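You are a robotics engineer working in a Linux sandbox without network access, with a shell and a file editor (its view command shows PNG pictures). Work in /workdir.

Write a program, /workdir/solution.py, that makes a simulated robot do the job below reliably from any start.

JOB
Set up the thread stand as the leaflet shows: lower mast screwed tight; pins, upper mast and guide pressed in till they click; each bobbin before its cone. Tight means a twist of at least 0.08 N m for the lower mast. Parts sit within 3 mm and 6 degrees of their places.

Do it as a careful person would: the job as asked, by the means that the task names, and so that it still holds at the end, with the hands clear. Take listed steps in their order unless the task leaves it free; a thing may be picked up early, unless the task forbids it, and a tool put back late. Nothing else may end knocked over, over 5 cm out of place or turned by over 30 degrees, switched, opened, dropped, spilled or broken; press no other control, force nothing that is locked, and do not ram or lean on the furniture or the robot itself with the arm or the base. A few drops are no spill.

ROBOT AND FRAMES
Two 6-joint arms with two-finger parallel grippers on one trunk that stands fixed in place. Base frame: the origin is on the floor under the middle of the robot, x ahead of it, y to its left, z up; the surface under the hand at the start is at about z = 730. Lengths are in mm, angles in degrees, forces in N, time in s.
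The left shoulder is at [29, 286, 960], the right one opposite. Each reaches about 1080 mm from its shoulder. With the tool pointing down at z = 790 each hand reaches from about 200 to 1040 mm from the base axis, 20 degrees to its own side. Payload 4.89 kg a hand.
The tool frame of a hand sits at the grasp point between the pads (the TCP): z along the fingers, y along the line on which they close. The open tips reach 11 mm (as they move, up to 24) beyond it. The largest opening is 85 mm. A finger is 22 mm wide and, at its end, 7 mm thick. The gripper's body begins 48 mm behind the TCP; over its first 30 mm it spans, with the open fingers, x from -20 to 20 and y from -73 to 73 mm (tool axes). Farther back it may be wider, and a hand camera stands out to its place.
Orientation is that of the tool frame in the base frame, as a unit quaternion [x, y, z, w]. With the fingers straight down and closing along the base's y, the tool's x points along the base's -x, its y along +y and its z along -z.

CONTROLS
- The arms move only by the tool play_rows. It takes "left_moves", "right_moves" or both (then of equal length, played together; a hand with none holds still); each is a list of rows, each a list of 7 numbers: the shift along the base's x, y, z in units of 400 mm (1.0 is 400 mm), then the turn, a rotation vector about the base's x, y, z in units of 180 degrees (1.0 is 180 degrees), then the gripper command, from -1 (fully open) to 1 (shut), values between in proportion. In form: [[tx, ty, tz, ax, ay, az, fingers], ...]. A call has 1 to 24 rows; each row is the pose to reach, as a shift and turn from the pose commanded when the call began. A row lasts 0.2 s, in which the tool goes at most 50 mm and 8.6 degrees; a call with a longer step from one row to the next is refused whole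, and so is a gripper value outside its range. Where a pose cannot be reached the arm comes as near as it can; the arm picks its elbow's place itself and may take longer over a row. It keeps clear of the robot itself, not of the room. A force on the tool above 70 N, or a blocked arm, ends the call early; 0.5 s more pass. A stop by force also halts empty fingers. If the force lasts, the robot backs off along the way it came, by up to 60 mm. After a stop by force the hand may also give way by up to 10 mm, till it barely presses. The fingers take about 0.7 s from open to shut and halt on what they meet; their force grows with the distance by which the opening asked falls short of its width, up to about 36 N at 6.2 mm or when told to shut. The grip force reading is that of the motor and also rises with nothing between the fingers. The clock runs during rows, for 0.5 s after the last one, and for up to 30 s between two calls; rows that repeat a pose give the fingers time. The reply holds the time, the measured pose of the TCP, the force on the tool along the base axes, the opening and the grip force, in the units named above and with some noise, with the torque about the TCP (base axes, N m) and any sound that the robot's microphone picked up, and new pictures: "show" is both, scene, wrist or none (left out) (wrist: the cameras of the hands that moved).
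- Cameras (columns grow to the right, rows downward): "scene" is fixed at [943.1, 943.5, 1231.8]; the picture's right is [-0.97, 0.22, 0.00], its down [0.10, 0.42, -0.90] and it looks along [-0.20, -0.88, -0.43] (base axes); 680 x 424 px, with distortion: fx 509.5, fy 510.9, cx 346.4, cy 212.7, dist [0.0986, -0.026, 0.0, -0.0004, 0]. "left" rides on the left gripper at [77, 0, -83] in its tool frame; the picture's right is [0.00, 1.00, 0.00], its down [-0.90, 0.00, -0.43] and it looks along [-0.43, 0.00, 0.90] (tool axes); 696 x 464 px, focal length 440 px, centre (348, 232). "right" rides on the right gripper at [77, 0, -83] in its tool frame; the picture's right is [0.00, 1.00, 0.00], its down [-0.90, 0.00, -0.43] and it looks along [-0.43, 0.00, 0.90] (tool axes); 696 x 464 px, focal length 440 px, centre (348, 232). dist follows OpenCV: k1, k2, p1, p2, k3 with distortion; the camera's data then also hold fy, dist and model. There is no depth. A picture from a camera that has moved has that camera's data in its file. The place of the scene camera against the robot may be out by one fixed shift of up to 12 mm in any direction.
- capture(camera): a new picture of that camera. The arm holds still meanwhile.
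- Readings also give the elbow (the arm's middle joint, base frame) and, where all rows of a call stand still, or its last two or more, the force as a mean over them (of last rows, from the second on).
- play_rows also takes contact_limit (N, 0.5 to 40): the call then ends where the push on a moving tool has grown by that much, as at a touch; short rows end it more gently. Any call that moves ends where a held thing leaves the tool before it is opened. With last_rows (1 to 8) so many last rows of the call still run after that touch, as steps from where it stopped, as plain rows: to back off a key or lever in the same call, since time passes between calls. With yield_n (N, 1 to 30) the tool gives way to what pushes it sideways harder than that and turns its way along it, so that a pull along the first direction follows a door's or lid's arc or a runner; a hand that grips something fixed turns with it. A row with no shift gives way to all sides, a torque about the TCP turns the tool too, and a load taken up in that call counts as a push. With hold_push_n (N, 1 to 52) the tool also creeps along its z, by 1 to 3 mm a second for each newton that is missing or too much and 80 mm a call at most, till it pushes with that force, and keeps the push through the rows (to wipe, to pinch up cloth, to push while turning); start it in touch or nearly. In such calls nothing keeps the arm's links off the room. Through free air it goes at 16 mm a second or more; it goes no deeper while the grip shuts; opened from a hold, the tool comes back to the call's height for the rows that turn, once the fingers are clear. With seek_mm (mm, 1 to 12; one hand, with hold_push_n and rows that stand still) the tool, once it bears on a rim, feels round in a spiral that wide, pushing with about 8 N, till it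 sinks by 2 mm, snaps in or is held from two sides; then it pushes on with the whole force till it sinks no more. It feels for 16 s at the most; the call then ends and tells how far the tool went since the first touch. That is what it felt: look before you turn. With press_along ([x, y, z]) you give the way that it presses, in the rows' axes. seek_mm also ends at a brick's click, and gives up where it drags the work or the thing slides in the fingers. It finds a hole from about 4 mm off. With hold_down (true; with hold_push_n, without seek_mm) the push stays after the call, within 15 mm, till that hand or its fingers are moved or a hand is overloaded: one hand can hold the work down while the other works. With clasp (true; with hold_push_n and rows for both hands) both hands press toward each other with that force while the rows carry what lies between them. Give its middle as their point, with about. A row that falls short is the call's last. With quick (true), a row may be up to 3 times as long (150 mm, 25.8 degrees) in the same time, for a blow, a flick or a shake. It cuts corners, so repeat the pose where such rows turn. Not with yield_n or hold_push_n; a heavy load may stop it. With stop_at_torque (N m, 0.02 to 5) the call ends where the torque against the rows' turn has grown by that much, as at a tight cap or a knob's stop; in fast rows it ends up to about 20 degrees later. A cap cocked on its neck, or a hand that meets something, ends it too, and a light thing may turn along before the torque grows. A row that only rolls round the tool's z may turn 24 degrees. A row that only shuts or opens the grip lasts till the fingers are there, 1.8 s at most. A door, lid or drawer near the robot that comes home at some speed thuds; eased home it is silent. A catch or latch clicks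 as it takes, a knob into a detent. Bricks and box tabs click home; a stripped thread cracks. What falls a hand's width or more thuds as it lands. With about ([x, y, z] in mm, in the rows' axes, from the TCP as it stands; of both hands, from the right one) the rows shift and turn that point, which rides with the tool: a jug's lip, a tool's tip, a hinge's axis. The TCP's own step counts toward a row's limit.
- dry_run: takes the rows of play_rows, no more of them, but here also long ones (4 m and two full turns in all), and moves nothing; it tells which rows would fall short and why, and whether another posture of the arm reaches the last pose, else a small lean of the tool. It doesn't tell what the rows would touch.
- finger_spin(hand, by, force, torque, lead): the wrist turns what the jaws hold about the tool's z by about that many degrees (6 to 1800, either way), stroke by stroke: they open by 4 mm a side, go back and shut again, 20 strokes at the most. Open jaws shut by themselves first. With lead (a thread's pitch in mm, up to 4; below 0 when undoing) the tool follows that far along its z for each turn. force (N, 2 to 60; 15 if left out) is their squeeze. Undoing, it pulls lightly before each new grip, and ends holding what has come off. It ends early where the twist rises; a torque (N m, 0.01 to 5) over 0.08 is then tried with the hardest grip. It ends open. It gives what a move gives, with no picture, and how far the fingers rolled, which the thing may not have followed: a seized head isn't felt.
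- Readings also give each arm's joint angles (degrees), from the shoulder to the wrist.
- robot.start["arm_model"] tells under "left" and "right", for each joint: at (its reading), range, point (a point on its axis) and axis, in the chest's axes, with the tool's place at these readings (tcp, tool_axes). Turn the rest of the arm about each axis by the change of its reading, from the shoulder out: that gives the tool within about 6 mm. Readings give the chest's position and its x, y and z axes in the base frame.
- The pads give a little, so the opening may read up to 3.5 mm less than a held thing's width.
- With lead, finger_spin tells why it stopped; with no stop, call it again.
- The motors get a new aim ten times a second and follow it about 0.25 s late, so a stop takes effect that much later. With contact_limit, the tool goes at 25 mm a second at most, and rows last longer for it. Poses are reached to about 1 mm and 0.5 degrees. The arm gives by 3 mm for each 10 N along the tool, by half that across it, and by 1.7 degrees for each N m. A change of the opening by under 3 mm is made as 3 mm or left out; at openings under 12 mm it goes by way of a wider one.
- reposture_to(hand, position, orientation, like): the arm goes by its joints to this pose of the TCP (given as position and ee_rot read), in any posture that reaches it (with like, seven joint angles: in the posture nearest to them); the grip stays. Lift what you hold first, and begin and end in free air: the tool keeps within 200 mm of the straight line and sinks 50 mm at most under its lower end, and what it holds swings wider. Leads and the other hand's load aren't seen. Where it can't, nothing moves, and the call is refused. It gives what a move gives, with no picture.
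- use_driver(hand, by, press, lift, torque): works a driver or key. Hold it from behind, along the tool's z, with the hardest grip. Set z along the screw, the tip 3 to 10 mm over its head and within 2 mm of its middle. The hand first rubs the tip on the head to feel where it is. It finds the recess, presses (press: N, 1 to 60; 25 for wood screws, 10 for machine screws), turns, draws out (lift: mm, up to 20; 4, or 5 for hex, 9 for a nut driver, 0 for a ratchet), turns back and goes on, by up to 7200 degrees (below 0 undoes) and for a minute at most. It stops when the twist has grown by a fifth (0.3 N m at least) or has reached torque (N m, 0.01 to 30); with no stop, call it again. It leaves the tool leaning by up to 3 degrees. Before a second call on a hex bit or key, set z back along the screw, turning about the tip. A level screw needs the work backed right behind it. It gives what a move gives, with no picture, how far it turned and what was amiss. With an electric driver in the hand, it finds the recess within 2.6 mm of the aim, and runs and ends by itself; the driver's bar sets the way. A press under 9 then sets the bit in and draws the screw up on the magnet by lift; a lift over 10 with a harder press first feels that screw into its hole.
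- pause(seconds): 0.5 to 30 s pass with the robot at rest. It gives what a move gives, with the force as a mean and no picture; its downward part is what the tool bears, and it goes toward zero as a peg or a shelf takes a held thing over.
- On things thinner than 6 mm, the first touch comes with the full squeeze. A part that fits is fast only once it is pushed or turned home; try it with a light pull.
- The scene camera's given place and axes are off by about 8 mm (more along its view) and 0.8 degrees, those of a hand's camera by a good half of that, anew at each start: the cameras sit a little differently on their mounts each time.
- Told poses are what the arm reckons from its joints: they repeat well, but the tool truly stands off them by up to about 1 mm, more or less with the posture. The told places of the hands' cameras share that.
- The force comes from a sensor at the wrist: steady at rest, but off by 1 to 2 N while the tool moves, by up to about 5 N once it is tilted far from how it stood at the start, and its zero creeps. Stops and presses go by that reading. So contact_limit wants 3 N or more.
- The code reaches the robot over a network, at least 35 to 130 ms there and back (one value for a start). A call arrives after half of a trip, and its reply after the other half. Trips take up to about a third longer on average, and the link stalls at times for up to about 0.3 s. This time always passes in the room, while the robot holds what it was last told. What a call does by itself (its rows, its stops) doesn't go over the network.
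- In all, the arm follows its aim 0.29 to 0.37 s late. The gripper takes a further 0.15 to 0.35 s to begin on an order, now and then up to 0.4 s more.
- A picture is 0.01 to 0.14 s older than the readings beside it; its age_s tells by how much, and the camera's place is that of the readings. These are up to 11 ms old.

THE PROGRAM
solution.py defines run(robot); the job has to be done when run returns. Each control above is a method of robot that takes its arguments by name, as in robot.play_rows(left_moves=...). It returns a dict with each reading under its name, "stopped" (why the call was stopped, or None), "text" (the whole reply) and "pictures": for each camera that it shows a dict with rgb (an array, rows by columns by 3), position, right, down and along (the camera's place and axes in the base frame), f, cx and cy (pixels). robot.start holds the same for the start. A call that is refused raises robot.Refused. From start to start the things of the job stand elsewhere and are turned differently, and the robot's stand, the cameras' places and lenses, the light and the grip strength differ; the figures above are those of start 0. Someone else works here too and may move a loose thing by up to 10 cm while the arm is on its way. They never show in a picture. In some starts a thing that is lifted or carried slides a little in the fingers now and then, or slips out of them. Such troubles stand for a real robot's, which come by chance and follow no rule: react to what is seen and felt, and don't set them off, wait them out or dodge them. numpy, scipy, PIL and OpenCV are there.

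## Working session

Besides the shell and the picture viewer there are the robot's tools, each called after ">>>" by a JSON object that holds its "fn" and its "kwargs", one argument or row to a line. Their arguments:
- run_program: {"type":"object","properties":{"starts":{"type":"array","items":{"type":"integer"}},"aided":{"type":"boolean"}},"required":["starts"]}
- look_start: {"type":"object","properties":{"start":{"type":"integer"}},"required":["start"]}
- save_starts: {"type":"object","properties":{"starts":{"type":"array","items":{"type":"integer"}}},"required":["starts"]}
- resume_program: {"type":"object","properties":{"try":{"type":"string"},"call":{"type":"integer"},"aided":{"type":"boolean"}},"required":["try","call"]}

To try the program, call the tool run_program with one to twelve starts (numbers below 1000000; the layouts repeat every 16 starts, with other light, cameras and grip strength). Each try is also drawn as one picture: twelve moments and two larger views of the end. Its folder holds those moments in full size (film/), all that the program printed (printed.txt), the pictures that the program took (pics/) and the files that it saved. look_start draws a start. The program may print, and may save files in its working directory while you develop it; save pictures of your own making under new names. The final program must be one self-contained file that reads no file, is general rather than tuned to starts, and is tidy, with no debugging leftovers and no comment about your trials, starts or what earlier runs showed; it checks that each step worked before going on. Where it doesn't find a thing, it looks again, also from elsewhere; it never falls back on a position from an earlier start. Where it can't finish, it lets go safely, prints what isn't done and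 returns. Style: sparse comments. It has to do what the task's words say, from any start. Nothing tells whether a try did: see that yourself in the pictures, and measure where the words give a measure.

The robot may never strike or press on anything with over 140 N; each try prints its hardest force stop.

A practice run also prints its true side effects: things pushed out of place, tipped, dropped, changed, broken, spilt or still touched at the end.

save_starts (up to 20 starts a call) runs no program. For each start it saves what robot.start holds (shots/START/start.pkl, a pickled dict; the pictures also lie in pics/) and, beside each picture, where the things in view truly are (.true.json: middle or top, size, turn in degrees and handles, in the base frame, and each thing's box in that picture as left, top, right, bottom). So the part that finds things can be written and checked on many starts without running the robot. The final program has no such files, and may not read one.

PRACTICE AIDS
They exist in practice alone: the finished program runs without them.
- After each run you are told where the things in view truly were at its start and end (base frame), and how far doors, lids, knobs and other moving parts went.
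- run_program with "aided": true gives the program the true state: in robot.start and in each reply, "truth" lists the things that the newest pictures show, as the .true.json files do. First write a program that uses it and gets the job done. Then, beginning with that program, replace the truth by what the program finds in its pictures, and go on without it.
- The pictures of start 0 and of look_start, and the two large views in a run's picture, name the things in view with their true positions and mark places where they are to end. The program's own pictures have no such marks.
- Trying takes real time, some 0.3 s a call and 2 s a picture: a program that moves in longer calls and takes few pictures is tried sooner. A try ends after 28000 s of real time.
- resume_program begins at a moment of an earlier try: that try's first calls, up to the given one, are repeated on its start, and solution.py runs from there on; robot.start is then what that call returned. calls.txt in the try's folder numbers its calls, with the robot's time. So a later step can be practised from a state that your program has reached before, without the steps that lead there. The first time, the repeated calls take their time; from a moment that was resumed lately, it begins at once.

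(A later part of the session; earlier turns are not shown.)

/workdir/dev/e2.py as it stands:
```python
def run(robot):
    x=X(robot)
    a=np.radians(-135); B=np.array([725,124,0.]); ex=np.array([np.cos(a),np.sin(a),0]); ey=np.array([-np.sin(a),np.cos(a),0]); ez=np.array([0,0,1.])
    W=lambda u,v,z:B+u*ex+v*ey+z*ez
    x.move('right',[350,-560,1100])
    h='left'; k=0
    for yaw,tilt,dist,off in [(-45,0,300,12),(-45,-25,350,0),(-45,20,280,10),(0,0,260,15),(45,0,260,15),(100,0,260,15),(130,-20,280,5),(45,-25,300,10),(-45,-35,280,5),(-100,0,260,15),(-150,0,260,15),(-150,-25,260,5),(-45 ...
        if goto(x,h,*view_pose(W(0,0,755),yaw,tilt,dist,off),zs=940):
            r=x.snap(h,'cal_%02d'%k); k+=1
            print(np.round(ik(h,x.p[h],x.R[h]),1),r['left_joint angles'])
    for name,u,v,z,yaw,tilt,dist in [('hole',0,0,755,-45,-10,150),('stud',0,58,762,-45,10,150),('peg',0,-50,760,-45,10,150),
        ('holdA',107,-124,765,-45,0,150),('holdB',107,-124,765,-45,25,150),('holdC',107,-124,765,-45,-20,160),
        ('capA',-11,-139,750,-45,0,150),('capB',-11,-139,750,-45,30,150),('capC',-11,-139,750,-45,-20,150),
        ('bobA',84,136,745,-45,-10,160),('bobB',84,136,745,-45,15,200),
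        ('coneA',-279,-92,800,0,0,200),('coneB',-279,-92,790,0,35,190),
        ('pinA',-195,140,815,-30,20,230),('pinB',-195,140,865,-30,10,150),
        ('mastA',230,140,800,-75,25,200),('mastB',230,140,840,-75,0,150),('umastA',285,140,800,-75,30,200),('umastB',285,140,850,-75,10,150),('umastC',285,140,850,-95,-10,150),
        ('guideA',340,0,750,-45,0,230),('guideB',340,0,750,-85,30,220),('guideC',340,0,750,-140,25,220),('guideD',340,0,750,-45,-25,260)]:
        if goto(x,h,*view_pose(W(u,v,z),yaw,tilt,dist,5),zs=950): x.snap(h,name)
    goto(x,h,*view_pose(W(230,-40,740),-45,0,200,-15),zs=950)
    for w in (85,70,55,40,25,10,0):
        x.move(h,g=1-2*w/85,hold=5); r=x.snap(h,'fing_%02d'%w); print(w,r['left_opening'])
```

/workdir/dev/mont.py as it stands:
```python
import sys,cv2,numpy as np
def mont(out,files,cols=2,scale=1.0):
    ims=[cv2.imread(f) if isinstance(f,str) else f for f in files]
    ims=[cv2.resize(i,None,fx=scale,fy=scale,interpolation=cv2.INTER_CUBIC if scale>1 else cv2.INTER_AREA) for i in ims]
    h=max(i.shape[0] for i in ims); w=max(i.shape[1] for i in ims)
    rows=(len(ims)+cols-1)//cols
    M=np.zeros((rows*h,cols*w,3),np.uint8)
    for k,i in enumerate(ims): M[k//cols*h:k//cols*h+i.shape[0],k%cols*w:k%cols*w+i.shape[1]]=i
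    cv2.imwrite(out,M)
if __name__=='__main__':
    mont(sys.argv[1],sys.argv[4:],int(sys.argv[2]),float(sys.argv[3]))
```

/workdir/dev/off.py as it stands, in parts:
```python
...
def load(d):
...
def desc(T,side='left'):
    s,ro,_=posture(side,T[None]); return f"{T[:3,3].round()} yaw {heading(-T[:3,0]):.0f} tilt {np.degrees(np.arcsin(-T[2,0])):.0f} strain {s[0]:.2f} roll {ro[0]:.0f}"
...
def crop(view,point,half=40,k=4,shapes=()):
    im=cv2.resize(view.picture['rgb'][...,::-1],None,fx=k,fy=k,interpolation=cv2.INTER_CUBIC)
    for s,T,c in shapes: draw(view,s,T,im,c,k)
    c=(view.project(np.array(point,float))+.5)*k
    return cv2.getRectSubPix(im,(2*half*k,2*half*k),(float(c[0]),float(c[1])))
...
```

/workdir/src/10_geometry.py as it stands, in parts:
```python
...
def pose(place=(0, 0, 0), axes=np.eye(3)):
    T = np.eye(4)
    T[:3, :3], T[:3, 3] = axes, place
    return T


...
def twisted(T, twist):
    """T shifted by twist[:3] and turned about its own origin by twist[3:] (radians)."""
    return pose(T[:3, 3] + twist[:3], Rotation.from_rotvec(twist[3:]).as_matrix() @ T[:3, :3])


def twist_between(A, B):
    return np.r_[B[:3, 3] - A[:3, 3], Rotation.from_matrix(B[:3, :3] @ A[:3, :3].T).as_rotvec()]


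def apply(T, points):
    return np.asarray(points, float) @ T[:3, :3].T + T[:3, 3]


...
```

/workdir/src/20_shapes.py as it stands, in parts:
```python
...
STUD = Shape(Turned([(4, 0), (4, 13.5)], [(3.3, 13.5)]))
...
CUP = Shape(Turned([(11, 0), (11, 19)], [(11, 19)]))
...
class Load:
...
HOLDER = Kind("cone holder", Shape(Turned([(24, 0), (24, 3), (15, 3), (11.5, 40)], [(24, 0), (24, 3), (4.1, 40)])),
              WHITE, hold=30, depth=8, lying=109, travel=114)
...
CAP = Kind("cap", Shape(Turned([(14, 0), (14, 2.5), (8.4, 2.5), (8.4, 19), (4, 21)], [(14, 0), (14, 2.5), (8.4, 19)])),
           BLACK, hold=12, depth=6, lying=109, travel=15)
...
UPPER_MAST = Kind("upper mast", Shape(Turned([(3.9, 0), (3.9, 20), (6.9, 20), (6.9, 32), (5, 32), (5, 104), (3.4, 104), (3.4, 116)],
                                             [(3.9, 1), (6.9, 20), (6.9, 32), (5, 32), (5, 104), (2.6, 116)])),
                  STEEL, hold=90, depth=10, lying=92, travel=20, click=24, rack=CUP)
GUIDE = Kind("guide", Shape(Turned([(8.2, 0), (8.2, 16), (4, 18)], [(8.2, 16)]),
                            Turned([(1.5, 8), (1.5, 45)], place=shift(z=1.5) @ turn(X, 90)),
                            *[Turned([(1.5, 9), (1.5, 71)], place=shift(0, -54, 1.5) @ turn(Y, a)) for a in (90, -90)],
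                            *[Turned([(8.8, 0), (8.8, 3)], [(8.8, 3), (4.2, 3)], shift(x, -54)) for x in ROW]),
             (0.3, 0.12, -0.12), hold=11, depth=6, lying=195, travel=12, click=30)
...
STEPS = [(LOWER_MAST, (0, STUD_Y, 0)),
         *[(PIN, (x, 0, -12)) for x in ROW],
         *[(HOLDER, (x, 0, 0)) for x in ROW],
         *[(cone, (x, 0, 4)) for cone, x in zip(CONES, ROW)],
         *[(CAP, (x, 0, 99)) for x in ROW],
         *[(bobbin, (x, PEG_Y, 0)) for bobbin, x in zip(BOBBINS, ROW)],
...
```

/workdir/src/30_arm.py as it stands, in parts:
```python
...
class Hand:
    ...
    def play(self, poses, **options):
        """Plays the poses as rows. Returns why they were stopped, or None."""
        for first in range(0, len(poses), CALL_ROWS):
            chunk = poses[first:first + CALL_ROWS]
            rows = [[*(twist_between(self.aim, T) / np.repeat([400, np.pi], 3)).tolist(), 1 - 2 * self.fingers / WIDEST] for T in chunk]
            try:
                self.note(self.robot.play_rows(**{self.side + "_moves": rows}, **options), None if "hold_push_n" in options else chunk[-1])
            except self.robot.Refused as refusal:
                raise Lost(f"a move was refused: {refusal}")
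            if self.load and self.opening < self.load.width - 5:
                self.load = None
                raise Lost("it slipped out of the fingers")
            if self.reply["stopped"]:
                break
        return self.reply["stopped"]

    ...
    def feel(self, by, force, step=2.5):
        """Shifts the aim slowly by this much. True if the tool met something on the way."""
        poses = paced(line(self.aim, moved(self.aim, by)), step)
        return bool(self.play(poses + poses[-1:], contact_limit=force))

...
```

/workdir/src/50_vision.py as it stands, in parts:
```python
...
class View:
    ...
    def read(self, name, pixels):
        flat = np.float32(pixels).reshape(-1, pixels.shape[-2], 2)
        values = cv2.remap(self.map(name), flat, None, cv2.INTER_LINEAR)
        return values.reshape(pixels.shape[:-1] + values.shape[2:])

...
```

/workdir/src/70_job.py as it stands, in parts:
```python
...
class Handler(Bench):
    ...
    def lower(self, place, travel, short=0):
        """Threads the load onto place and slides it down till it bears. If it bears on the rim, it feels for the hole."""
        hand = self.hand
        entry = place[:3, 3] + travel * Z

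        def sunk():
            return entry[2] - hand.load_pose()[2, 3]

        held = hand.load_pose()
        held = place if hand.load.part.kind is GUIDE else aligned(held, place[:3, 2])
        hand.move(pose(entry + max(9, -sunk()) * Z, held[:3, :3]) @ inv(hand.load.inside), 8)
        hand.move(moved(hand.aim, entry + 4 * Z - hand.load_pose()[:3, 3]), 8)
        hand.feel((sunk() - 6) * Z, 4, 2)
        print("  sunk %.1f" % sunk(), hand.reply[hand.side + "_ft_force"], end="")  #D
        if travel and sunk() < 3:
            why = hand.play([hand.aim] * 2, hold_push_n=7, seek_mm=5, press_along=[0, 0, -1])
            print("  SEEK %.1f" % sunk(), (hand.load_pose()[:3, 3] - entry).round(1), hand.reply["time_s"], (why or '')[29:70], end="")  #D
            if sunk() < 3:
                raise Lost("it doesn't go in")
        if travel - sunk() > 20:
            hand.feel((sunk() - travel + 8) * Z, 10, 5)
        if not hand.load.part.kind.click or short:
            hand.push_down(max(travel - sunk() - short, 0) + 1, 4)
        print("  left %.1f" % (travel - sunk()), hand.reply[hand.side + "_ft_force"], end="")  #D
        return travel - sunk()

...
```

```bash
cd /workdir; cat > /tmp/a2.py <<'E'
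exec(open('/workdir/dev/off.py').read())
j,V,r=load('runs/012_start0'); log=r['log']
for i,v in enumerate(V[:62]):
    c=v.rec['call']; side=v.rec['side']
    pn,pk,prev=[(n,k,o) for n,k,o in log[:c] if side+'_position' in o][-1]
    T=pose(prev[side+'_position'],Rotation.from_quat(prev[side+'_ee_rot']).as_matrix())
    t=twist_between(T,v.tool)
    rows=pk.get(side+'_moves',[])
    print(i,c,len(rows),desc(T)[:44].ljust(44),t[:3].round(1),np.degrees(t[3:]).round(2), prev['chest position'])
E
python3 /tmp/a2.py
```

```text
0 3 14 [ 756.  198. 1125.] yaw 75 tilt -28 strain 0 [-0.4  0.6 -0.2] [ 0.23 -0.04  0.01] [-0.1, -0.0, 959.9]
1 5 11 [ 887.  481. 1015.] yaw 120 tilt -28 strain  [-1.   0.5 -0.2] [0.1  0.08 0.06] [-0.1, -0.0, 959.9]
2 7 8 [1000.  311. 1016.] yaw 150 tilt -28 strain  [-1.   0.4 -0.1] [0.13 0.16 0.11] [-0.1, -0.0, 959.9]
3 9 9 [ 826.  178. 1015.] yaw 135 tilt -28 strain  [-0.8  0.3  0.1] [0.15 0.02 0.07] [-0.1, -0.0, 959.9]
4 11 9 [ 676.   18. 1016.] yaw 120 tilt -28 strain  [-0.9  0.6 -0.3] [ 0.16  0.09 -0.02] [-0.1, -0.0, 959.9]
5 13 9 [ 552. -167. 1016.] yaw 105 tilt -28 strain  [-0.6  0.6 -0.2] [0.18 0.1  0.03] [-0.1, -0.0, 959.9]
6 15 8 [ 408.  -28. 1016.] yaw 105 tilt -28 strain  [-0.6  0.5 -0.2] [ 0.11  0.04 -0.01] [-0.1, -0.0, 959.9]
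7 17 9 [ 539.  150. 1015.] yaw 120 tilt -28 strain  [-0.7  0.3 -0. ] [0.11 0.03 0.04] [-0.1, -0.0, 959.9]
8 19 9 [ 689.  309. 1016.] yaw 135 tilt -28 strain  [-1.1  0.3 -0.7] [ 0.12  0.08 -0.02] [-0.1, -0.0, 959.9]
9 21 10 [753.  69. 921.] yaw 116 tilt 15 strain 0.14 [-0.4 -0.1  0.2] [0.11 0.17 0.03] [-0.1, -0.0, 959.9]
10 23 13 [744. 148. 949.] yaw 46 tilt -15 strain 0.00 [ 0.   0.3 -0.1] [0.1  0.08 0.07] [-0.1, -0.0, 959.9]
11 25 14 [614. 175. 911.] yaw -24 tilt 30 strain 0.00 [-0.7 -0.1 -0.1] [0.01 0.02 0.03] [-0.1, -0.0, 959.9]
12 27 14 [722.  99. 949.] yaw -94 tilt -15 strain 0.0 [-0.3 -0.8 -0.1] [-0.11  0.02  0.01] [-0.1, -0.0, 959.9]
13 29 11 [778. 160. 920.] yaw -149 tilt 15 strain 0.0 [-0.7 -0.3  0.1] [-0.    0.15 -0.06] [-0.1, -0.0, 959.9]
14 32 14 [ 626. -166.  902.] yaw -135 tilt -0 strain  [-0.5 -0.5  0. ] [0.04 0.01 0.03] [-0.1, -0.0, 959.9]
15 37 6 [ 627. -166.  863.] yaw -135 tilt -0 strain  [-0.7 -0.4  0. ] [0.03 0.01 0.03] [-0.1, -0.0, 959.9]
16 39 13 [744.  86. 872.] yaw -120 tilt 0 strain 0.00 [-0.5 -0.2 -0.1] [0.03 0.07 0.  ] [-0.1, -0.0, 959.9]
17 48 17 [764.  86. 921.] yaw -15 tilt 0 strain 0.00  [-0.1  0.2 -0.1] [-0.01  0.02 -0.01] [-0.1, -0.0, 959.9]
18 57 8 [763.  86. 918.] yaw 25 tilt 0 strain 0.00 r [-0.   0.3 -0. ] [ 0.03 -0.03 -0.02] [-0.1, -0.0, 959.9]
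19 60 9 [934. 170. 928.] yaw -15 tilt 20 strain 0.01 [-0.4  0.   0.1] [-0.01 -0.07 -0.08] [-0.1, -0.0, 959.9]
20 65 7 [957. 164. 895.] yaw -15 tilt 20 strain 0.24 [-0.4 -0.1 -0. ] [0.08 0.04 0.03] [-0.1, -0.0, 959.9]
21 67 11 [777. 162. 889.] yaw -15 tilt 20 strain 0.00 [-0.4  0.   0.1] [ 0.01 -0.11  0.06] [-0.1, -0.0, 959.9]
22 76 15 [781. 209. 955.] yaw -90 tilt -28 strain 0.0 [-0.4 -0.5 -0.1] [-0.01 -0.02  0.05] [-0.1, -0.0, 959.9]
23 78 8 [634.  86. 956.] yaw -105 tilt -28 strain 0. [-0.6 -0.7 -0.1] [ 0.02  0.09 -0.04] [-0.1, -0.0, 959.9]
24 80 7 [779.  58. 955.] yaw -120 tilt -28 strain 0. [-0.9 -0.6 -0.3] [-0.02  0.12 -0.08] [-0.1, -0.0, 959.9]
25 81 7 [779.  58. 955.] yaw -120 tilt -28 strain 0. [-0.8 -0.6 -0.3] [-0.02  0.11 -0.08] [-0.1, -0.0, 959.9]
26 84 19 [960. 212. 923.] yaw -15 tilt 30 strain 0.00 [-0.6 -0.   0.1] [-0.04  0.02 -0.05] [-0.1, -0.0, 959.9]
27 89 7 [995. 203. 893.] yaw -15 tilt 30 strain 0.12 [-0.4 -0.1  0.2] [ 0.12 -0.03  0.07] [-0.1, -0.0, 959.9]
28 91 17 [721. 147. 889.] yaw -30 tilt 29 strain 0.00 [-0.3 -0.1 -0. ] [ 0.04 -0.05  0.12] [-0.1, -0.0, 959.9]
29 100 13 [741. 167. 955.] yaw -75 tilt -28 strain 0.0 [-0.2 -0.8 -0.4] [-0.02  0.02  0.  ] [-0.1, -0.0, 959.9]
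30 102 8 [593.  38. 956.] yaw -90 tilt -28 strain 0.0 [-0.4 -0.7 -0.2] [0.05 0.01 0.08] [-0.1, -0.0, 959.9]
31 104 7 [719.  13. 955.] yaw -120 tilt -28 strain 0. [-0.7 -0.6 -0.2] [ 0.03  0.09 -0.02] [-0.1, -0.0, 959.9]
32 105 7 [719.  13. 955.] yaw -120 tilt -28 strain 0. [-0.7 -0.6 -0.2] [ 0.02  0.08 -0.01] [-0.1, -0.0, 959.9]
33 108 19 [999. 252. 922.] yaw -15 tilt 30 strain 0.07 [-0.4 -0.1  0. ] [0.13 0.   0.09] [-0.1, -0.0, 959.9]
34 113 6 [1034.  242.  893.] yaw -15 tilt 30 strain 0 [-0.  -0.2 -0.1] [ 0.08 -0.07  0.04] [-0.1, -0.0, 959.9]
35 116 6 [663.  90. 888.] yaw -30 tilt 30 strain 0.00 [-0.3 -0.2 -0. ] [ 0.07  0.06 -0.04] [-0.1, -0.0, 959.9]
36 137 12 [698. 120. 956.] yaw -60 tilt -28 strain 0.0 [-0.3 -0.3 -0.2] [ 0.07 -0.01  0.08] [-0.1, -0.0, 959.9]
37 139 8 [553. -14. 956.] yaw -75 tilt -28 strain 0.0 [-0.4 -0.7 -0.5] [-0.06  0.08  0.06] [-0.1, -0.0, 959.9]
38 141 9 [657. -42. 956.] yaw -120 tilt -28 strain 0. [-0.7 -0.4 -0.3] [-0.06  0.08 -0.  ] [-0.1, -0.0, 959.9]
39 142 9 [657. -42. 956.] yaw -120 tilt -28 strain 0. [-0.8 -0.4 -0.4] [-0.07  0.09  0.01] [-0.1, -0.0, 959.9]
40 145 20 [959. 424. 842.] yaw -30 tilt 30 strain 0.00 [-0.3  0.2 -0. ] [ 0.03 -0.03  0.01] [-0.1, -0.0, 959.9]
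41 150 6 [989. 406. 813.] yaw -30 tilt 30 strain 0.00 [-0.3 -0.2  0.1] [ 0.03 -0.02  0.01] [-0.1, -0.0, 959.9]
42 152 15 [777. 186. 946.] yaw -45 tilt 29 strain 0.00 [-0.3 -0.1  0.1] [-0.03 -0.04 -0.03] [-0.1, -0.0, 959.9]
43 160 8 [752. 211. 859.] yaw -45 tilt 29 strain 0.00 [-0.4 -0.3 -0. ] [ 0.11 -0.03 -0.  ] [-0.1, -0.0, 959.9]
44 163 12 [819. 302. 842.] yaw -60 tilt 30 strain 0.00 [-0.2 -0.3  0. ] [ 0.03 -0.09 -0.  ] [-0.1, -0.0, 959.9]
45 169 16 [844. 294. 956.] yaw -105 tilt -28 strain 0. [-0.6 -0.9 -0.3] [-0.12  0.12 -0.  ] [-0.1, -0.0, 959.9]
46 171 8 [699. 175. 955.] yaw -120 tilt -28 strain 0. [-0.6 -0.4  0. ] [-0.07  0.09 -0.04] [-0.1, -0.0, 959.9]
47 173 7 [846. 152. 955.] yaw -135 tilt -28 strain 0. [-0.6 -0.6 -0.2] [-0.07  0.14 -0.04] [-0.1, -0.0, 959.9]
48 176 14 [592. 167. 842.] yaw -135 tilt 30 strain 0.0 [-0.5 -0.   0.1] [0.02 0.06 0.06] [-0.1, -0.0, 959.9]
49 181 6 [567. 141. 814.] yaw -135 tilt 30 strain 0.0 [-0.3 -0.1 -0.3] [0.04 0.11 0.04] [-0.1, -0.0, 959.9]
50 183 15 [720. 129. 947.] yaw -44 tilt 29 strain 0.00 [-0.3  0.1 -0.1] [ 0.01  0.   -0.02] [-0.1, -0.0, 959.9]
51 195 8 [700. 151. 861.] yaw -44 tilt 29 strain 0.00 [-0.3 -0.2 -0. ] [-0.02 -0.08  0.01] [-0.1, -0.0, 959.9]
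52 198 23 [880. 301. 843.] yaw 60 tilt 30 strain 0.00  [-0.2 -0.1 -0.2] [ 0.11 -0.05  0.02] [-0.1, -0.0, 959.9]
53 203 6 [898. 330. 813.] yaw 60 tilt 30 strain 0.00  [-0.3 -0.   0.4] [ 0.18 -0.08  0.08] [-0.1, -0.0, 959.9]
54 205 21 [663.  62. 946.] yaw 45 tilt 29 strain 0.00  [-0.4 -0.2  0.1] [ 0.16 -0.05  0.01] [-0.1, -0.0, 959.9]
55 213 8 [640.  38. 859.] yaw 45 tilt 29 strain 0.00  [-0.5 -0.3 -0.2] [ 0.13 -0.04  0.03] [-0.1, -0.0, 959.9]
56 217 7 [ 516. -262.  888.] yaw -135 tilt -0 strain  [-0.6 -0.3  0.2] [0.05 0.1  0.1 ] [-0.1, -0.0, 959.9]
57 222 6 [ 516. -262.  850.] yaw -135 tilt -0 strain  [-0.6 -0.3 -0.1] [0.05 0.13 0.11] [-0.1, -0.0, 959.9]
58 225 2 [762. 160. 983.] yaw -90 tilt -0 strain 0.00 [-0.3 -0.3 -0.2] [-0.09  0.11  0.05] [-0.1, -0.0, 959.9]
59 234 8 [782. 183. 910.] yaw -90 tilt -0 strain 0.00 [-0.4 -0.5  0. ] [-0.07  0.05 -0.05] [-0.1, -0.0, 959.9]
60 237 11 [857. 386. 888.] yaw -135 tilt 0 strain 0.00 [-0.9 -0.3 -0.1] [-0.05  0.04 -0.01] [-0.1, -0.0, 959.9]
61 242 6 [858. 386. 850.] yaw -135 tilt -0 strain 0.0 [-0.8 -0.3 -0.2] [-0.08  0.16 -0.06] [-0.1, -0.0, 959.9]
```

```bash
cd /workdir; cat > /tmp/a3.py <<'E'
exec(open('/workdir/dev/off.py').read())
import sys
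r=pickle.load(open('runs/%s/rec.pkl'%sys.argv[1],'rb')); log=r['log']; side='left'
P=lambda o:pose(o[side+'_position'],Rotation.from_quat(o[side+'_ee_rot']).as_matrix())
cmd=P(r['start'])
for i,(n,k,o) in enumerate(log,1):
    if n=='capture':
        if int(sys.argv[2])<=i<=int(sys.argv[3]): print(i,'capture')
        continue
    rows=k.get(side+'_moves'); t=np.zeros(6)
    if rows:
        t=np.array(rows[-1][:6])*np.repeat([400,np.pi],3); cmd=twisted(cmd,t)
    if o['stopped'] or n!='play_rows' or 'hold_push_n' in k: cmd=P(o)
    e=twist_between(cmd,P(o))
    if int(sys.argv[2])<=i<=int(sys.argv[3]): print(i,len(rows or []),t[:3].round(1),round(np.degrees(norm(t[3:])),1),k.get('contact_limit',''),'  e',e[:3].round(2),np.degrees(e[3:]).round(2),'STOP' if o['stopped'] else '',o[side+'_ft_force'])
E
python3 /tmp/a3.py 016_start13 26 66; python3 /tmp/a3.py 012_start0 115 135
```

```text
26 14 [101.5 -86.2  38.1] 81.7    e [-0.5   0.06  0.09] [0.1  0.03 0.06]  [0.6, -0.3, -0.1]
27 capture
28 11 [ 61.9  56.4 -28.8] 62.0    e [-0.21  0.67  0.27] [-0.27 -0.18  0.02]  [-0.8, -0.8, 1.0]
29 capture
30 14 [-151.7 -305.6  -25.8] 64.2    e [-0.04  0.47 -0.01] [ 0.15  0.15 -0.15]  [0.2, -0.1, 0.6]
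31 capture
32 2 [  0.6  -1.5 -14.5] 0.6    e [-0.24  0.47 -0.11] [-0.07  0.13 -0.01]  [-0.6, 0.0, 0.7]
33 14 [  0.1  -9.7 -54.2] 0.0 6   e [-0.43 -0.08 -0.04] [-0.07  0.13 -0.01]  [-0.6, -0.1, 0.5]
34 1 [0. 0. 0.] 0.0    e [-0.43  0.02 -0.04] [-0.07  0.13 -0.01]  [-0.5, 0.1, 0.4]
35 9 [ 0.1  0.2 30. ] 0.0 9   e [-0.12  0.86 -0.64] [-0.07  0.13 -0.01]  [0.2, -0.2, -1.2]
36 16 [136.5 230.1   9.6] 15.1    e [ 0.02  0.7  -0.12] [ 0.05 -0.01  0.24]  [-0.3, 0.3, -0.6]
37 capture
38 5 [-0.5 20.1  0. ] 0.5    e [ 0.29 -0.27 -0.43] [ 0.29 -0.04  0.14]  [0.0, 0.0, -0.7]
39 2 [ 0.1  0.7 -5.7] 0.0    e [-0.32  0.47 -0.02] [ 0.29 -0.04  0.14]  [-0.5, -0.5, 0.0]
40 8 [  0.    0.  -10.4] 0.0 4   e [ 0.08 -0.03  0.69] [ 0.13 -0.07  0.14]  [0.1, -0.1, -0.8]
41 7 [ 0.   0.  -7.2] 0.0 4   e [0. 0. 0.] [0. 0. 0.] STOP [-0.8, -0.4, 0.2]
42 1 [0. 0. 0.] 0.0    e [0. 0. 0.] [-0.01 -0.01 -0.07]  [-0.2, -0.4, 0.6]
43 8 [-3.1 11.1 69. ] 0.0    e [-0.39  0.28  0.06] [0. 0. 0.]  [-0.1, -0.2, 0.1]
44 11 [  4.7 -12.5   1.1] 60.2    e [ 0.24  0.52 -0.47] [ 0.01  0.19 -0.06]  [0.3, -0.6, 0.7]
45 capture
46 2 [ -2.   -0.9 -14.8] 0.7    e [-0.28  0.51 -0.29] [-0.14  0.16 -0.19]  [0.2, -0.3, 0.8]
47 14 [  1.4   0.3 -55.4] 0.0 6   e [-0.08  0.56  0.26] [-0.14  0.16 -0.19]  [0.6, 0.1, 1.5]
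48 1 [0. 0. 0.] 0.0    e [-0.18  0.06 -0.74] [-0.14  0.16 -0.19]  [0.2, -1.9, 1.3]
49 17 [0. 0. 0.] 120.0    e [0. 0. 0.] [0. 0. 0.]  [-1.2, -1.0, 4.4]
50 0 [0. 0. 0.] 0.0    e [0. 0. 0.] [0. 0. 0.]  [0.4, -0.4, 0.6]
51 0 [0. 0. 0.] 0.0    e [0. 0. 0.] [0. 0. 0.] STOP [0.7, -0.2, 0.2]
52 1 [0. 0. 0.] 0.0    e [0. 0. 0.] [0. 0. 0.]  [1.0, -0.1, 0.0]
53 8 [ 0.6 -0.1 70. ] 0.0    e [-0.65 -0.   -0.1 ] [0. 0. 0.]  [0.1, 0.3, 0.3]
54 capture
55 8 [157.5  88.5   6.5] 30.9    e [-0.35  0.35  0.06] [-0.14  0.14 -0.27]  [0.0, -0.2, -0.6]
56 capture
57 2 [  6.3  -2.6 -13.3] 0.4    e [-0.36 -0.47  0.34] [-0.02  0.   -0.23]  [0.2, 0.1, -0.4]
58 14 [ 27.   -5.7 -48. ] 0.0 6   e [-0.87 -0.33  0.14] [-0.02  0.   -0.23]  [0.0, -0.5, 0.2]
59 1 [0. 0. 0.] 0.0    e [-0.87 -0.33  0.24] [-0.02  0.   -0.23]  [0.3, -0.5, 0.1]
60 8 [-0.1  0.  30. ] 0.0 9   e [-0.5  -0.04  0.64] [-0.02  0.   -0.23]  [-0.2, -0.2, -0.8]
61 11 [-180.    -3.7   -4.2] 0.4    e [-0.48  0.67 -0.29] [-0.2   0.26 -0.18]  [0.2, 0.3, -0.8]
62 capture
63 5 [ 0.2 19.1  0. ] 0.0    e [-0.02  0.16  0.01] [-0.18  0.24 -0.18]  [0.2, -0.4, -0.6]
64 2 [-0.2  0.9 -6.2] 0.0    e [-0.46  0.37 -0.12] [-0.18  0.24 -0.18]  [0.7, -0.1, -0.4]
65 7 [ 0.   0.  -9.9] 0.0 4   e [0. 0. 0.] [0. 0. 0.] STOP [0.6, 0.0, 0.7]
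66 2 [0. 0. 0.] 0.0    e [0. 0. 0.] [0. 0. 0.] STOP [0.6, 0.1, 1.4]
115 6 [  0.    0.  -87.5] 0.0    e [ 0.11 -0.24 -0.13] [ 0.06 -0.12 -0.04]  [0.6, -0.6, 0.7]
116 capture
117 5 [  0.3 -20.4   0. ] 0.0    e [ 0.07 -0.75 -0.03] [ 0.06 -0.12 -0.04]  [0.5, -0.1, 0.9]
118 2 [ 0.   0.  -6.9] 0.0    e [ 0.17 -0.75 -0.16] [ 0.06 -0.12 -0.04]  [0.0, -0.1, 0.8]
119 8 [ 0.  0. -8.] 0.0 4   e [0. 0. 0.] [0. 0. 0.] STOP [-0.1, -0.2, 1.3]
120 3 [0.  0.  4.6] 0.0    e [0.  0.  0.4] [0. 0. 0.]  [0.5, -0.2, 0.9]
121 2 [1.1 0.  0. ] 0.0    e [0.1 0.6 0.5] [0. 0. 0.]  [0.3, -0.2, 0.4]
122 8 [ 0.  0. -8.] 0.0 4   e [0. 0. 0.] [0. 0. 0.] STOP [0.3, -0.2, 1.2]
123 2 [0.  0.  3.5] 0.0    e [0.  0.  0.2] [0. 0. 0.]  [0.4, -0.4, 0.1]
124 2 [-0.5  1.   0. ] 0.0    e [ 0.55 -0.95  0.2 ] [0. 0. 0.]  [0.2, -0.4, 0.2]
125 8 [ 0.  0. -8.] 0.0 4   e [0. 0. 0.] [0. 0. 0.] STOP [0.7, -0.3, 1.8]
126 2 [0.  0.  3.2] 0.0    e [ 0.3  0.1 -0.4] [0. 0. 0.]  [0.4, -0.3, 0.3]
127 2 [-1.1  0.   0. ] 0.0    e [ 0.3  0.2 -0.6] [0. 0. 0.]  [0.5, -0.6, 0.3]
128 8 [ 0.  0. -8.] 0.0 4   e [0. 0. 0.] [0. 0. 0.] STOP [0.0, -0.1, 1.8]
129 3 [0.  0.  4.4] 0.0    e [0.  0.1 0.3] [ 0.11 -0.03  0.03]  [0.2, -0.1, 0.6]
130 2 [-0.5 -1.   0. ] 0.0    e [0.25 0.15 0.1 ] [ 0.11 -0.03  0.03]  [-0.1, 0.1, 0.2]
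131 8 [ 0.  0. -8.] 0.0 4   e [ 0.25 -0.05  1.2 ] [ 0.11 -0.03  0.03]  [0.4, -0.1, 3.6]
132 14 [  0.    0.  -17.3] 0.0 22   e [-0.05  0.15  9.63] [ 0.01 -0.49 -0.08]  [-1.6, 0.0, 19.6]
133 1 [0. 0. 0.] 0.0    e [-0.15  0.25  9.63] [ 0.01 -0.49 -0.08]  [0.3, -0.6, 0.9]
134 8 [-31.   17.4  60.3] 0.0    e [-0.36 -0.05 -0.28] [ 0.11 -0.03  0.03]  [0.4, -0.4, 0.3]
135 8 [-30.5  17.2  60.6] 0.0    e [ 0.06 -0.19 -0.26] [ 0.11 -0.03  0.03]  [0.1, -0.9, 0.6]
```

```bash
cd /workdir; cat > /tmp/a4.py <<'E'
exec(open('/workdir/dev/off.py').read())
import sys
side='left'
P=lambda o:pose(o[side+'_position'],Rotation.from_quat(o[side+'_ee_rot']).as_matrix())
E=[]
for d in ('012_start0','015_start1','016_start13'):
  r=pickle.load(open('runs/%s/rec.pkl'%d,'rb')); log=r['log']
  cmd=P(r['start']); pe=np.zeros(6); pj=r['start'][side+'_joint angles']
  for i,(n,k,o) in enumerate(log,1):
    if n=='capture': continue
    rows=k.get(side+'_moves'); t=np.zeros(6)
    if rows:
        t=np.array(rows[-1][:6])*np.repeat([400,np.pi],3); cmd=twisted(cmd,t)
    reset=o['stopped'] or n!='play_rows' or 'hold_push_n' in k
    if reset: cmd=P(o)
    e=twist_between(cmd,P(o)); jn=o[side+'_joint angles']
    pan=np.radians(-jn[0]); rad=np.array([np.cos(pan),np.sin(pan),0]); tan=np.cross(Z,rad)
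    if rows and not reset and norm(e[:3])<2 and norm(pe[:3])<2:
        f=lambda v:np.array([v[:3]@rad,v[:3]@tan,v[2]])
        E.append(np.r_[f(t),f(e-pe),f(e),len(rows),k.get('contact_limit',0),norm(t[3:]),np.array(jn)-pj])
    pe=e; pj=jn
E=np.array(E)
print('sd of e (rad,tan,z)',E[:,6:9].std(0), 'max',abs(E[:,6:9]).max(0))
m=(E[:,11]<1e-3)&(norm(E[:,:3],axis=1)>0.3)&(norm(E[:,:3],axis=1)<12)
for x in E[m][:70]: print(x[:3].round(1),'de',x[3:6].round(1),'e',x[6:9].round(1),int(x[9]),x[10],x[12:].round(1))
E
python3 /tmp/a4.py
```

```text
sd of e (rad,tan,z) [0.48 0.36 0.36] max [1.88 1.18 1.94]
[ 0.   0.  -6.7] de [-0.   0.1  0.2] e [-0.8 -0.1 -0.2] 2 0.0 [0.  0.4 0.  0.3 0.8 0.  0. ]
[ 0.  0. -8.] de [ 0.4 -0.1  0.4] e [-0.4 -0.1  0.2] 8 4.0 [0.  0.5 0.  0.4 0.8 0.  0. ]
[ 0.  0. -6.] de [-0.2  0.1  0.1] e [ 0.  -0.  -0.2] 2 0.0 [0.  0.5 0.  0.3 0.7 0.  0. ]
[ 0.  0. -8.] de [0.2 0.  0.9] e [ 0.2 -0.   0.7] 8 4.0 [0.  0.5 0.  0.3 0.9 0.  0. ]
[ 0.   0.  -6.6] de [-0.   0.2  0.3] e [-0.3  0.1  0.1] 2 0.0 [0.  0.6 0.  0.2 0.8 0.  0. ]
[ 0.  0. -8.] de [ 0.2 -0.3  0.3] e [-0.  -0.1  0.4] 8 4.0 [0.  0.7 0.  0.3 1.1 0.  0. ]
[ 0.   0.  -6.9] de [ 0.1  0.  -0.1] e [ 0.4 -0.7 -0.2] 2 0.0 [0.  0.7 0.  0.3 1.  0.  0. ]
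[0.  0.  4.6] de [0.  0.  0.4] e [0.  0.  0.4] 3 0.0 [ 0.  -0.5  0.  -0.1 -0.5  0.   0. ]
[1.1 0.3 0. ] de [-0.1  0.6  0.1] e [-0.1  0.6  0.5] 2 0.0 [-0.1  0.   0.  -0.2 -0.1  0.  -0.1]
[0.  0.  3.5] de [0.  0.  0.2] e [0.  0.  0.2] 2 0.0 [ 0.  -0.4  0.  -0.1 -0.5  0.   0. ]
[-0.8  0.8  0. ] de [ 0.8 -0.8  0. ] e [ 0.8 -0.8  0.2] 2 0.0 [0. 0. 0. 0. 0. 0. 0.]
[0.  0.  3.2] de [ 0.3  0.2 -0.4] e [ 0.3  0.2 -0.4] 2 0.0 [ 0.  -0.3  0.  -0.1 -0.4  0.   0. ]
[-1.1 -0.3  0. ] de [-0.   0.1 -0.2] e [ 0.2  0.3 -0.6] 2 0.0 [ 0.  -0.1  0.   0.2  0.1  0.   0. ]
[0.  0.  4.4] de [-0.   0.1  0.3] e [-0.   0.1  0.3] 3 0.0 [ 0.  -0.5  0.  -0.1 -0.6  0.1  0. ]
[-0.3 -1.1  0. ] de [ 0.2  0.1 -0.2] e [0.2 0.2 0.1] 2 0.0 [ 0.1  0.   0.  -0.1  0.   0.   0. ]
[ 0.  0. -8.] de [ 0.1 -0.2  1.1] e [0.3 0.  1.2] 8 4.0 [0.  0.8 0.  0.2 1.  0.  0. ]
[-0.8  0.8  0. ] de [ 0.1  0.3 -0.2] e [ 0.3  0.  -0.2] 2 0.0 [-0.1 -0.1  0.   0.2  0.1  0.  -0.1]
[ 0.  0. -8.] de [ 0.2 -0.2  0.1] e [ 0.4 -0.1  0.4] 8 4.0 [0.  0.6 0.  0.3 1.  0.  0. ]
[ 3.4 -2.1  0. ] de [0.5 0.9 0.1] e [-0.2  0.7  0.1] 2 0.0 [ 0.2  0.4  0.  -0.8 -0.3  0.   0.1]
[0.  0.  5.3] de [-0.1 -0.1 -0.4] e [-0.1 -0.1 -0.4] 3 0.0 [ 0.  -0.4  0.  -0.2 -0.6  0.   0. ]
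[1.1 0.1 0. ] de [-0.1 -0.3  0. ] e [-0.1 -0.4 -0.4] 2 0.0 [ 0.   0.1  0.  -0.2  0.   0.   0. ]
[ 0.  0. -8.] de [-0.1  0.1  0.2] e [-0.3 -0.3 -0.2] 8 4.0 [0.  0.7 0.  0.3 0.9 0.  0. ]
[0.6 0.6 0. ] de [ 0.6 -0.3 -0.2] e [ 1.9 -0.2 -0.4] 2 0.0 [ 0.   0.1  0.  -0.2  0.   0.   0. ]
[ 0.  0. -8.] de [ 0.   0.  -0.4] e [ 0.1  0.7 -0.2] 8 4.0 [0.  0.3 0.  0.7 1.  0.  0. ]
[ 0.  0. -8.] de [-0.2  0.1  0.2] e [-0.4  0.5 -0. ] 8 4.0 [0.  0.3 0.  0.7 1.  0.  0. ]
[ 0.   0.  -6.5] de [-0.1  0.2  0.5] e [ 1.3 -0.1 -0.3] 2 0.0 [0.  0.3 0.  0.5 0.8 0.  0. ]
[ 0.  0. -8.] de [ 0.3 -0.   0. ] e [ 1.7 -0.1 -0.3] 8 4.0 [0.  0.5 0.  0.6 1.  0.  0. ]
[ 0.   0.  -6.5] de [-0.2 -0.6  0.5] e [-1.1 -0.6  0.2] 2 0.0 [0.  0.3 0.  0.4 0.6 0.  0. ]
[ 0.  0. -8.] de [ 0.9  0.4 -0.1] e [-0.2 -0.1  0.1] 8 4.0 [0.  0.6 0.  0.4 0.9 0.  0. ]
[ 0.   0.  -6.5] de [0.2 0.  0.2] e [-0.  -0.2  0.4] 2 0.0 [0.  0.4 0.  0.4 0.8 0.  0. ]
[ 0.  0. -8.] de [-0.5  0.3 -0.6] e [-0.5  0.1 -0.2] 8 4.0 [0.  0.4 0.  0.6 1.  0.  0. ]
[ 0.  0. -7.] de [ 0.1 -0.1  0.4] e [-0.2 -0.   0.3] 2 0.0 [0.  0.4 0.  0.4 0.8 0.  0. ]
[ 0.  0. -8.] de [ 0.2 -0.  -0.5] e [ 0.1 -0.1 -0.2] 8 4.0 [0.  0.5 0.  0.5 0.9 0.  0. ]
[0.3 0.1 0. ] de [-0.2 -0.   0.1] e [-0.9  0.5  0.2] 2 0.0 [0. 0. 0. 0. 0. 0. 0.]
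[0.  0.  5.6] de [ 0.1  0.  -0. ] e [ 0.1  0.  -0. ] 3 0.0 [ 0.  -0.5  0.  -0.1 -0.6  0.   0. ]
[1.1 0.1 0. ] de [-0.   0.1 -0.1] e [ 0.1  0.1 -0.1] 2 0.0 [ 0.1  0.1  0.  -0.2 -0.1  0.1  0. ]
[ 0.  0. -8.] de [ 0.8 -0.3  1. ] e [ 0.9 -0.2  0.9] 8 4.0 [ 0.   0.7  0.   0.1  1.  -0.1  0. ]
[-0.3  0.5  0. ] de [ 0.3 -0.4  0.1] e [-0.8  0.1  0.3] 2 0.0 [0. 0. 0. 0. 0. 0. 0.]
[ 0.  0. -8.] de [ 0.4 -0.3  1.2] e [-0.3 -0.1  1.9] 8 4.0 [ 0.   0.6  0.   0.2  0.9 -0.1  0. ]
[-0.4 -0.3  0. ] de [0.4 0.3 0.2] e [-0.4  1.2  0.1] 2 0.0 [0. 0. 0. 0. 0. 0. 0.]
[ 0.  0. -8.] de [0.4 0.1 0.6] e [-1.2  1.1  0.9] 8 4.0 [0.  0.7 0.  0.2 0.9 0.  0. ]
[ 0.   0.  -7.2] de [-0.5 -0.   0. ] e [-0.1 -0.7 -0.2] 2 0.0 [0.  0.2 0.  0.8 0.9 0.  0. ]
[ 0.  0. -8.] de [ 0.4  0.1 -0.1] e [ 0.3 -0.6 -0.3] 8 4.0 [0.  0.3 0.  0.7 1.  0.  0. ]
[ 0.7  0.9 -5.8] de [0.3 0.3 0.3] e [ 0.2 -0.5  0.3] 2 0.0 [-0.1  0.8  0.   0.3  1.   0.  -0.2]
[  0.    0.  -10.3] de [-0.4 -0.1 -0.2] e [-0.2 -0.6  0.1] 8 4.0 [0.  1.3 0.  0.7 2.  0.  0. ]
[-0.2 -0.5 -6.4] de [-0.3 -0.6  0.3] e [ 0.1 -0.2  0.1] 2 0.0 [0.2 0.7 0.  0.4 1.2 0.  0.2]
[-0.  -1.  -6.6] de [-0.   0.2  0.2] e [-0.1  0.3  0. ] 2 0.0 [0.2 0.8 0.  0.5 1.3 0.  0.2]
[ 0.   0.  -9.6] de [ 0.   0.1 -0.2] e [ 0.3  0.2 -0.2] 7 4.0 [0.  0.9 0.  0.8 1.6 0.  0. ]
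[-0.   0.2 -6.7] de [-0.5  0.3  0.7] e [0.1 0.  0.4] 2 0.0 [-0.1  0.8  0.   0.7  1.4  0.1 -0.2]
[ 0.  0. 10.] de [-0.6 -0.3 -1.3] e [-0.6 -0.3 -1.3] 3 12.0 [ 0.2 -1.6  0.  -0.8 -2.2  0.1  0.3]
[ 0.  0. 10.] de [-0.  -0.4 -0.3] e [-0.7 -0.8 -1.6] 3 12.0 [ 0.  -1.6  0.  -0.9 -2.6  0.   0. ]
[ 1.3 -0.1 -5.2] de [0.2 0.2 0.1] e [-0.1 -0.6 -1.3] 2 0.0 [ 0.   0.8  0.  -0.2  0.6  0.   0. ]
[ 1.2  0.2 -7. ] de [ 0.3 -0.2  0. ] e [ 0.2 -0.5 -0.4] 2 0.0 [0.  1.5 0.  0.5 2.  0.1 0.1]
[ 0.7  0.3 -6.4] de [-0.3  0.4  0. ] e [-0.   0.7  0.4] 2 0.0 [-0.1  1.2  0.   0.5  1.6  0.1 -0.2]
[ 0.   0.  -9.6] de [0.1 0.1 0. ] e [-0.3  0.4  0. ] 7 4.0 [0.  1.1 0.  0.7 1.8 0.  0. ]
[  0.    0.  -10.5] de [-0.  -0.3 -0.6] e [ 0.1 -0.5 -0.6] 8 4.0 [0.  0.9 0.  1.  1.9 0.  0. ]
[ 0.   0.  -9.9] de [ 0.2 -0.2  0.3] e [-0.3 -0.4 -0.1] 7 4.0 [0.  0.8 0.  1.  1.9 0.  0. ]
[ 1.1 -1.  -6.9] de [ 0.4 -0.5 -0.6] e [ 0.3 -0.2 -0.2] 2 0.0 [0.3 1.  0.  0.4 1.3 0.  0.2]
[ 0.   0.  -9.4] de [-0.  -0.1  0. ] e [ 0.2 -0.3 -0.2] 7 4.0 [0.  1.  0.  0.7 1.8 0.  0. ]
[ 0.7 -0.  -6.3] de [0.5 0.3 0.2] e [0.7 0.3 0.3] 2 0.0 [0.  0.8 0.  0.5 1.4 0.  0. ]
[  0.    0.  -10.2] de [-0.  -0.1 -0.2] e [0.7 0.3 0.1] 8 4.0 [0.  1.3 0.  0.9 2.1 0.  0. ]
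[-0.7  0.6  0. ] de [-0.2 -0.5  0.1] e [-0.2 -0.6  0.4] 2 0.0 [ 0.  -0.1  0.   0.1 -0.1  0.  -0.1]
[-0.5 -0.4  0. ] de [ 0.5  0.4 -0.1] e [0.3 0.5 0.2] 2 0.0 [0. 0. 0. 0. 0. 0. 0.]
[-0.4 -0.9 -5.7] de [-0.9 -0.4  0.2] e [-0.9  0.3 -0.1] 2 0.0 [ 0.1  1.   0.   0.2  1.2 -0.1  0.2]
[ 0.3 -0.5 -5.7] de [-0.  -0.4 -0. ] e [ 0.   0.2 -0.3] 2 0.0 [0.2 1.2 0.  0.1 1.3 0.  0.1]
[ 0.3  0.1 -6.6] de [-0.4 -0.1  0.4] e [-1.   0.2  0.2] 2 0.0 [0.  1.3 0.  0.2 1.4 0.  0. ]
[ 0.4 -0.1 -7. ] de [-0.6  0.4 -0.2] e [-0.2  0.  -0.3] 2 0.0 [0.  0.5 0.  0.8 1.2 0.  0. ]
[ 0.   0.  -9.8] de [ 0.4 -0.3 -0. ] e [ 0.2 -0.3 -0.3] 7 4.0 [0.  0.8 0.  0.9 1.7 0.  0. ]
[ 0.2 -0.  -5.8] de [-0.3  0.3  0.6] e [-0.2  0.4  0.1] 2 0.0 [0.  0.3 0.  0.6 0.9 0.  0. ]
[  0.    0.  -10.6] de [ 0.3 -0.3  0.4] e [0.1 0.1 0.4] 8 4.0 [0.  0.7 0.  1.  1.7 0.  0. ]
```

```bash
cd /workdir; cat dev/mont.py; cat > /tmp/a5.py <<'E'
exec(open('/workdir/dev/off.py').read())
def state(j,v):
    j.stand=v.rec['stand']
    for p,(T,s) in zip(j.parts,v.rec['parts']): p.pose,p.seated=T,s
    j.racks=[(CUP if c else STUD,T) for c,T in v.rec['racks']]
    j.hand=v.hand; ld=v.rec['load']; j.hand.load=ld and Load(j.parts[ld[0]],ld[1],ld[2])
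if __name__=='__main__':
  ims=[]
  for d in ('012_start0','015_start1','016_start13'):
    j,V,r=load('runs/'+d)
    for i,v in enumerate(V):
        if v.rec['load'] is None or v.rec['stand'] is None: continue
        state(j,v); k=j.hand.load.part.kind
        if k not in (HOLDER,CAP,UPPER_MAST,GUIDE): continue
        at=apply(inv(j.stand),(v.tool@j.hand.load.inside)[:3,3])
        if abs(at[0])>130 or abs(at[1])>100 or at[2]<100: continue
        c=[(norm(np.array(s[:2])-at[:2]),s) for kk,s in STEPS if kk is k]; s=min(c)[1]
        e=apply(j.stand,np.array(s)+k.travel*Z)
        im=crop(v,e,34,3); cv2.drawMarker(im,(102,102),(0,0,255),0,5)
        cv2.putText(im,d[:3]+' v%d %s'%(i,k.name[:8]),(2,12),0,.4,(0,255,255),1); ims.append(im)
  print(len(ims)); ims+=[np.zeros_like(ims[0])]*(-len(ims)%7)
  cv2.imwrite('pics/tops.png',np.vstack([np.hstack(ims[i:i+7]) for i in range(0,len(ims),7)]))
E
python3 /tmp/a5.py
```

```text
import sys,cv2,numpy as np
def mont(out,files,cols=2,scale=1.0):
    ims=[cv2.imread(f) if isinstance(f,str) else f for f in files]
    ims=[cv2.resize(i,None,fx=scale,fy=scale,interpolation=cv2.INTER_CUBIC if scale>1 else cv2.INTER_AREA) for i in ims]
    h=max(i.shape[0] for i in ims); w=max(i.shape[1] for i in ims)
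    rows=(len(ims)+cols-1)//cols
    M=np.zeros((rows*h,cols*w,3),np.uint8)
    for k,i in enumerate(ims): M[k//cols*h:k//cols*h+i.shape[0],k%cols*w:k%cols*w+i.shape[1]]=i
    cv2.imwrite(out,M)
if __name__=='__main__':
    mont(sys.argv[1],sys.argv[4:],int(sys.argv[2]),float(sys.argv[3]))
33
```

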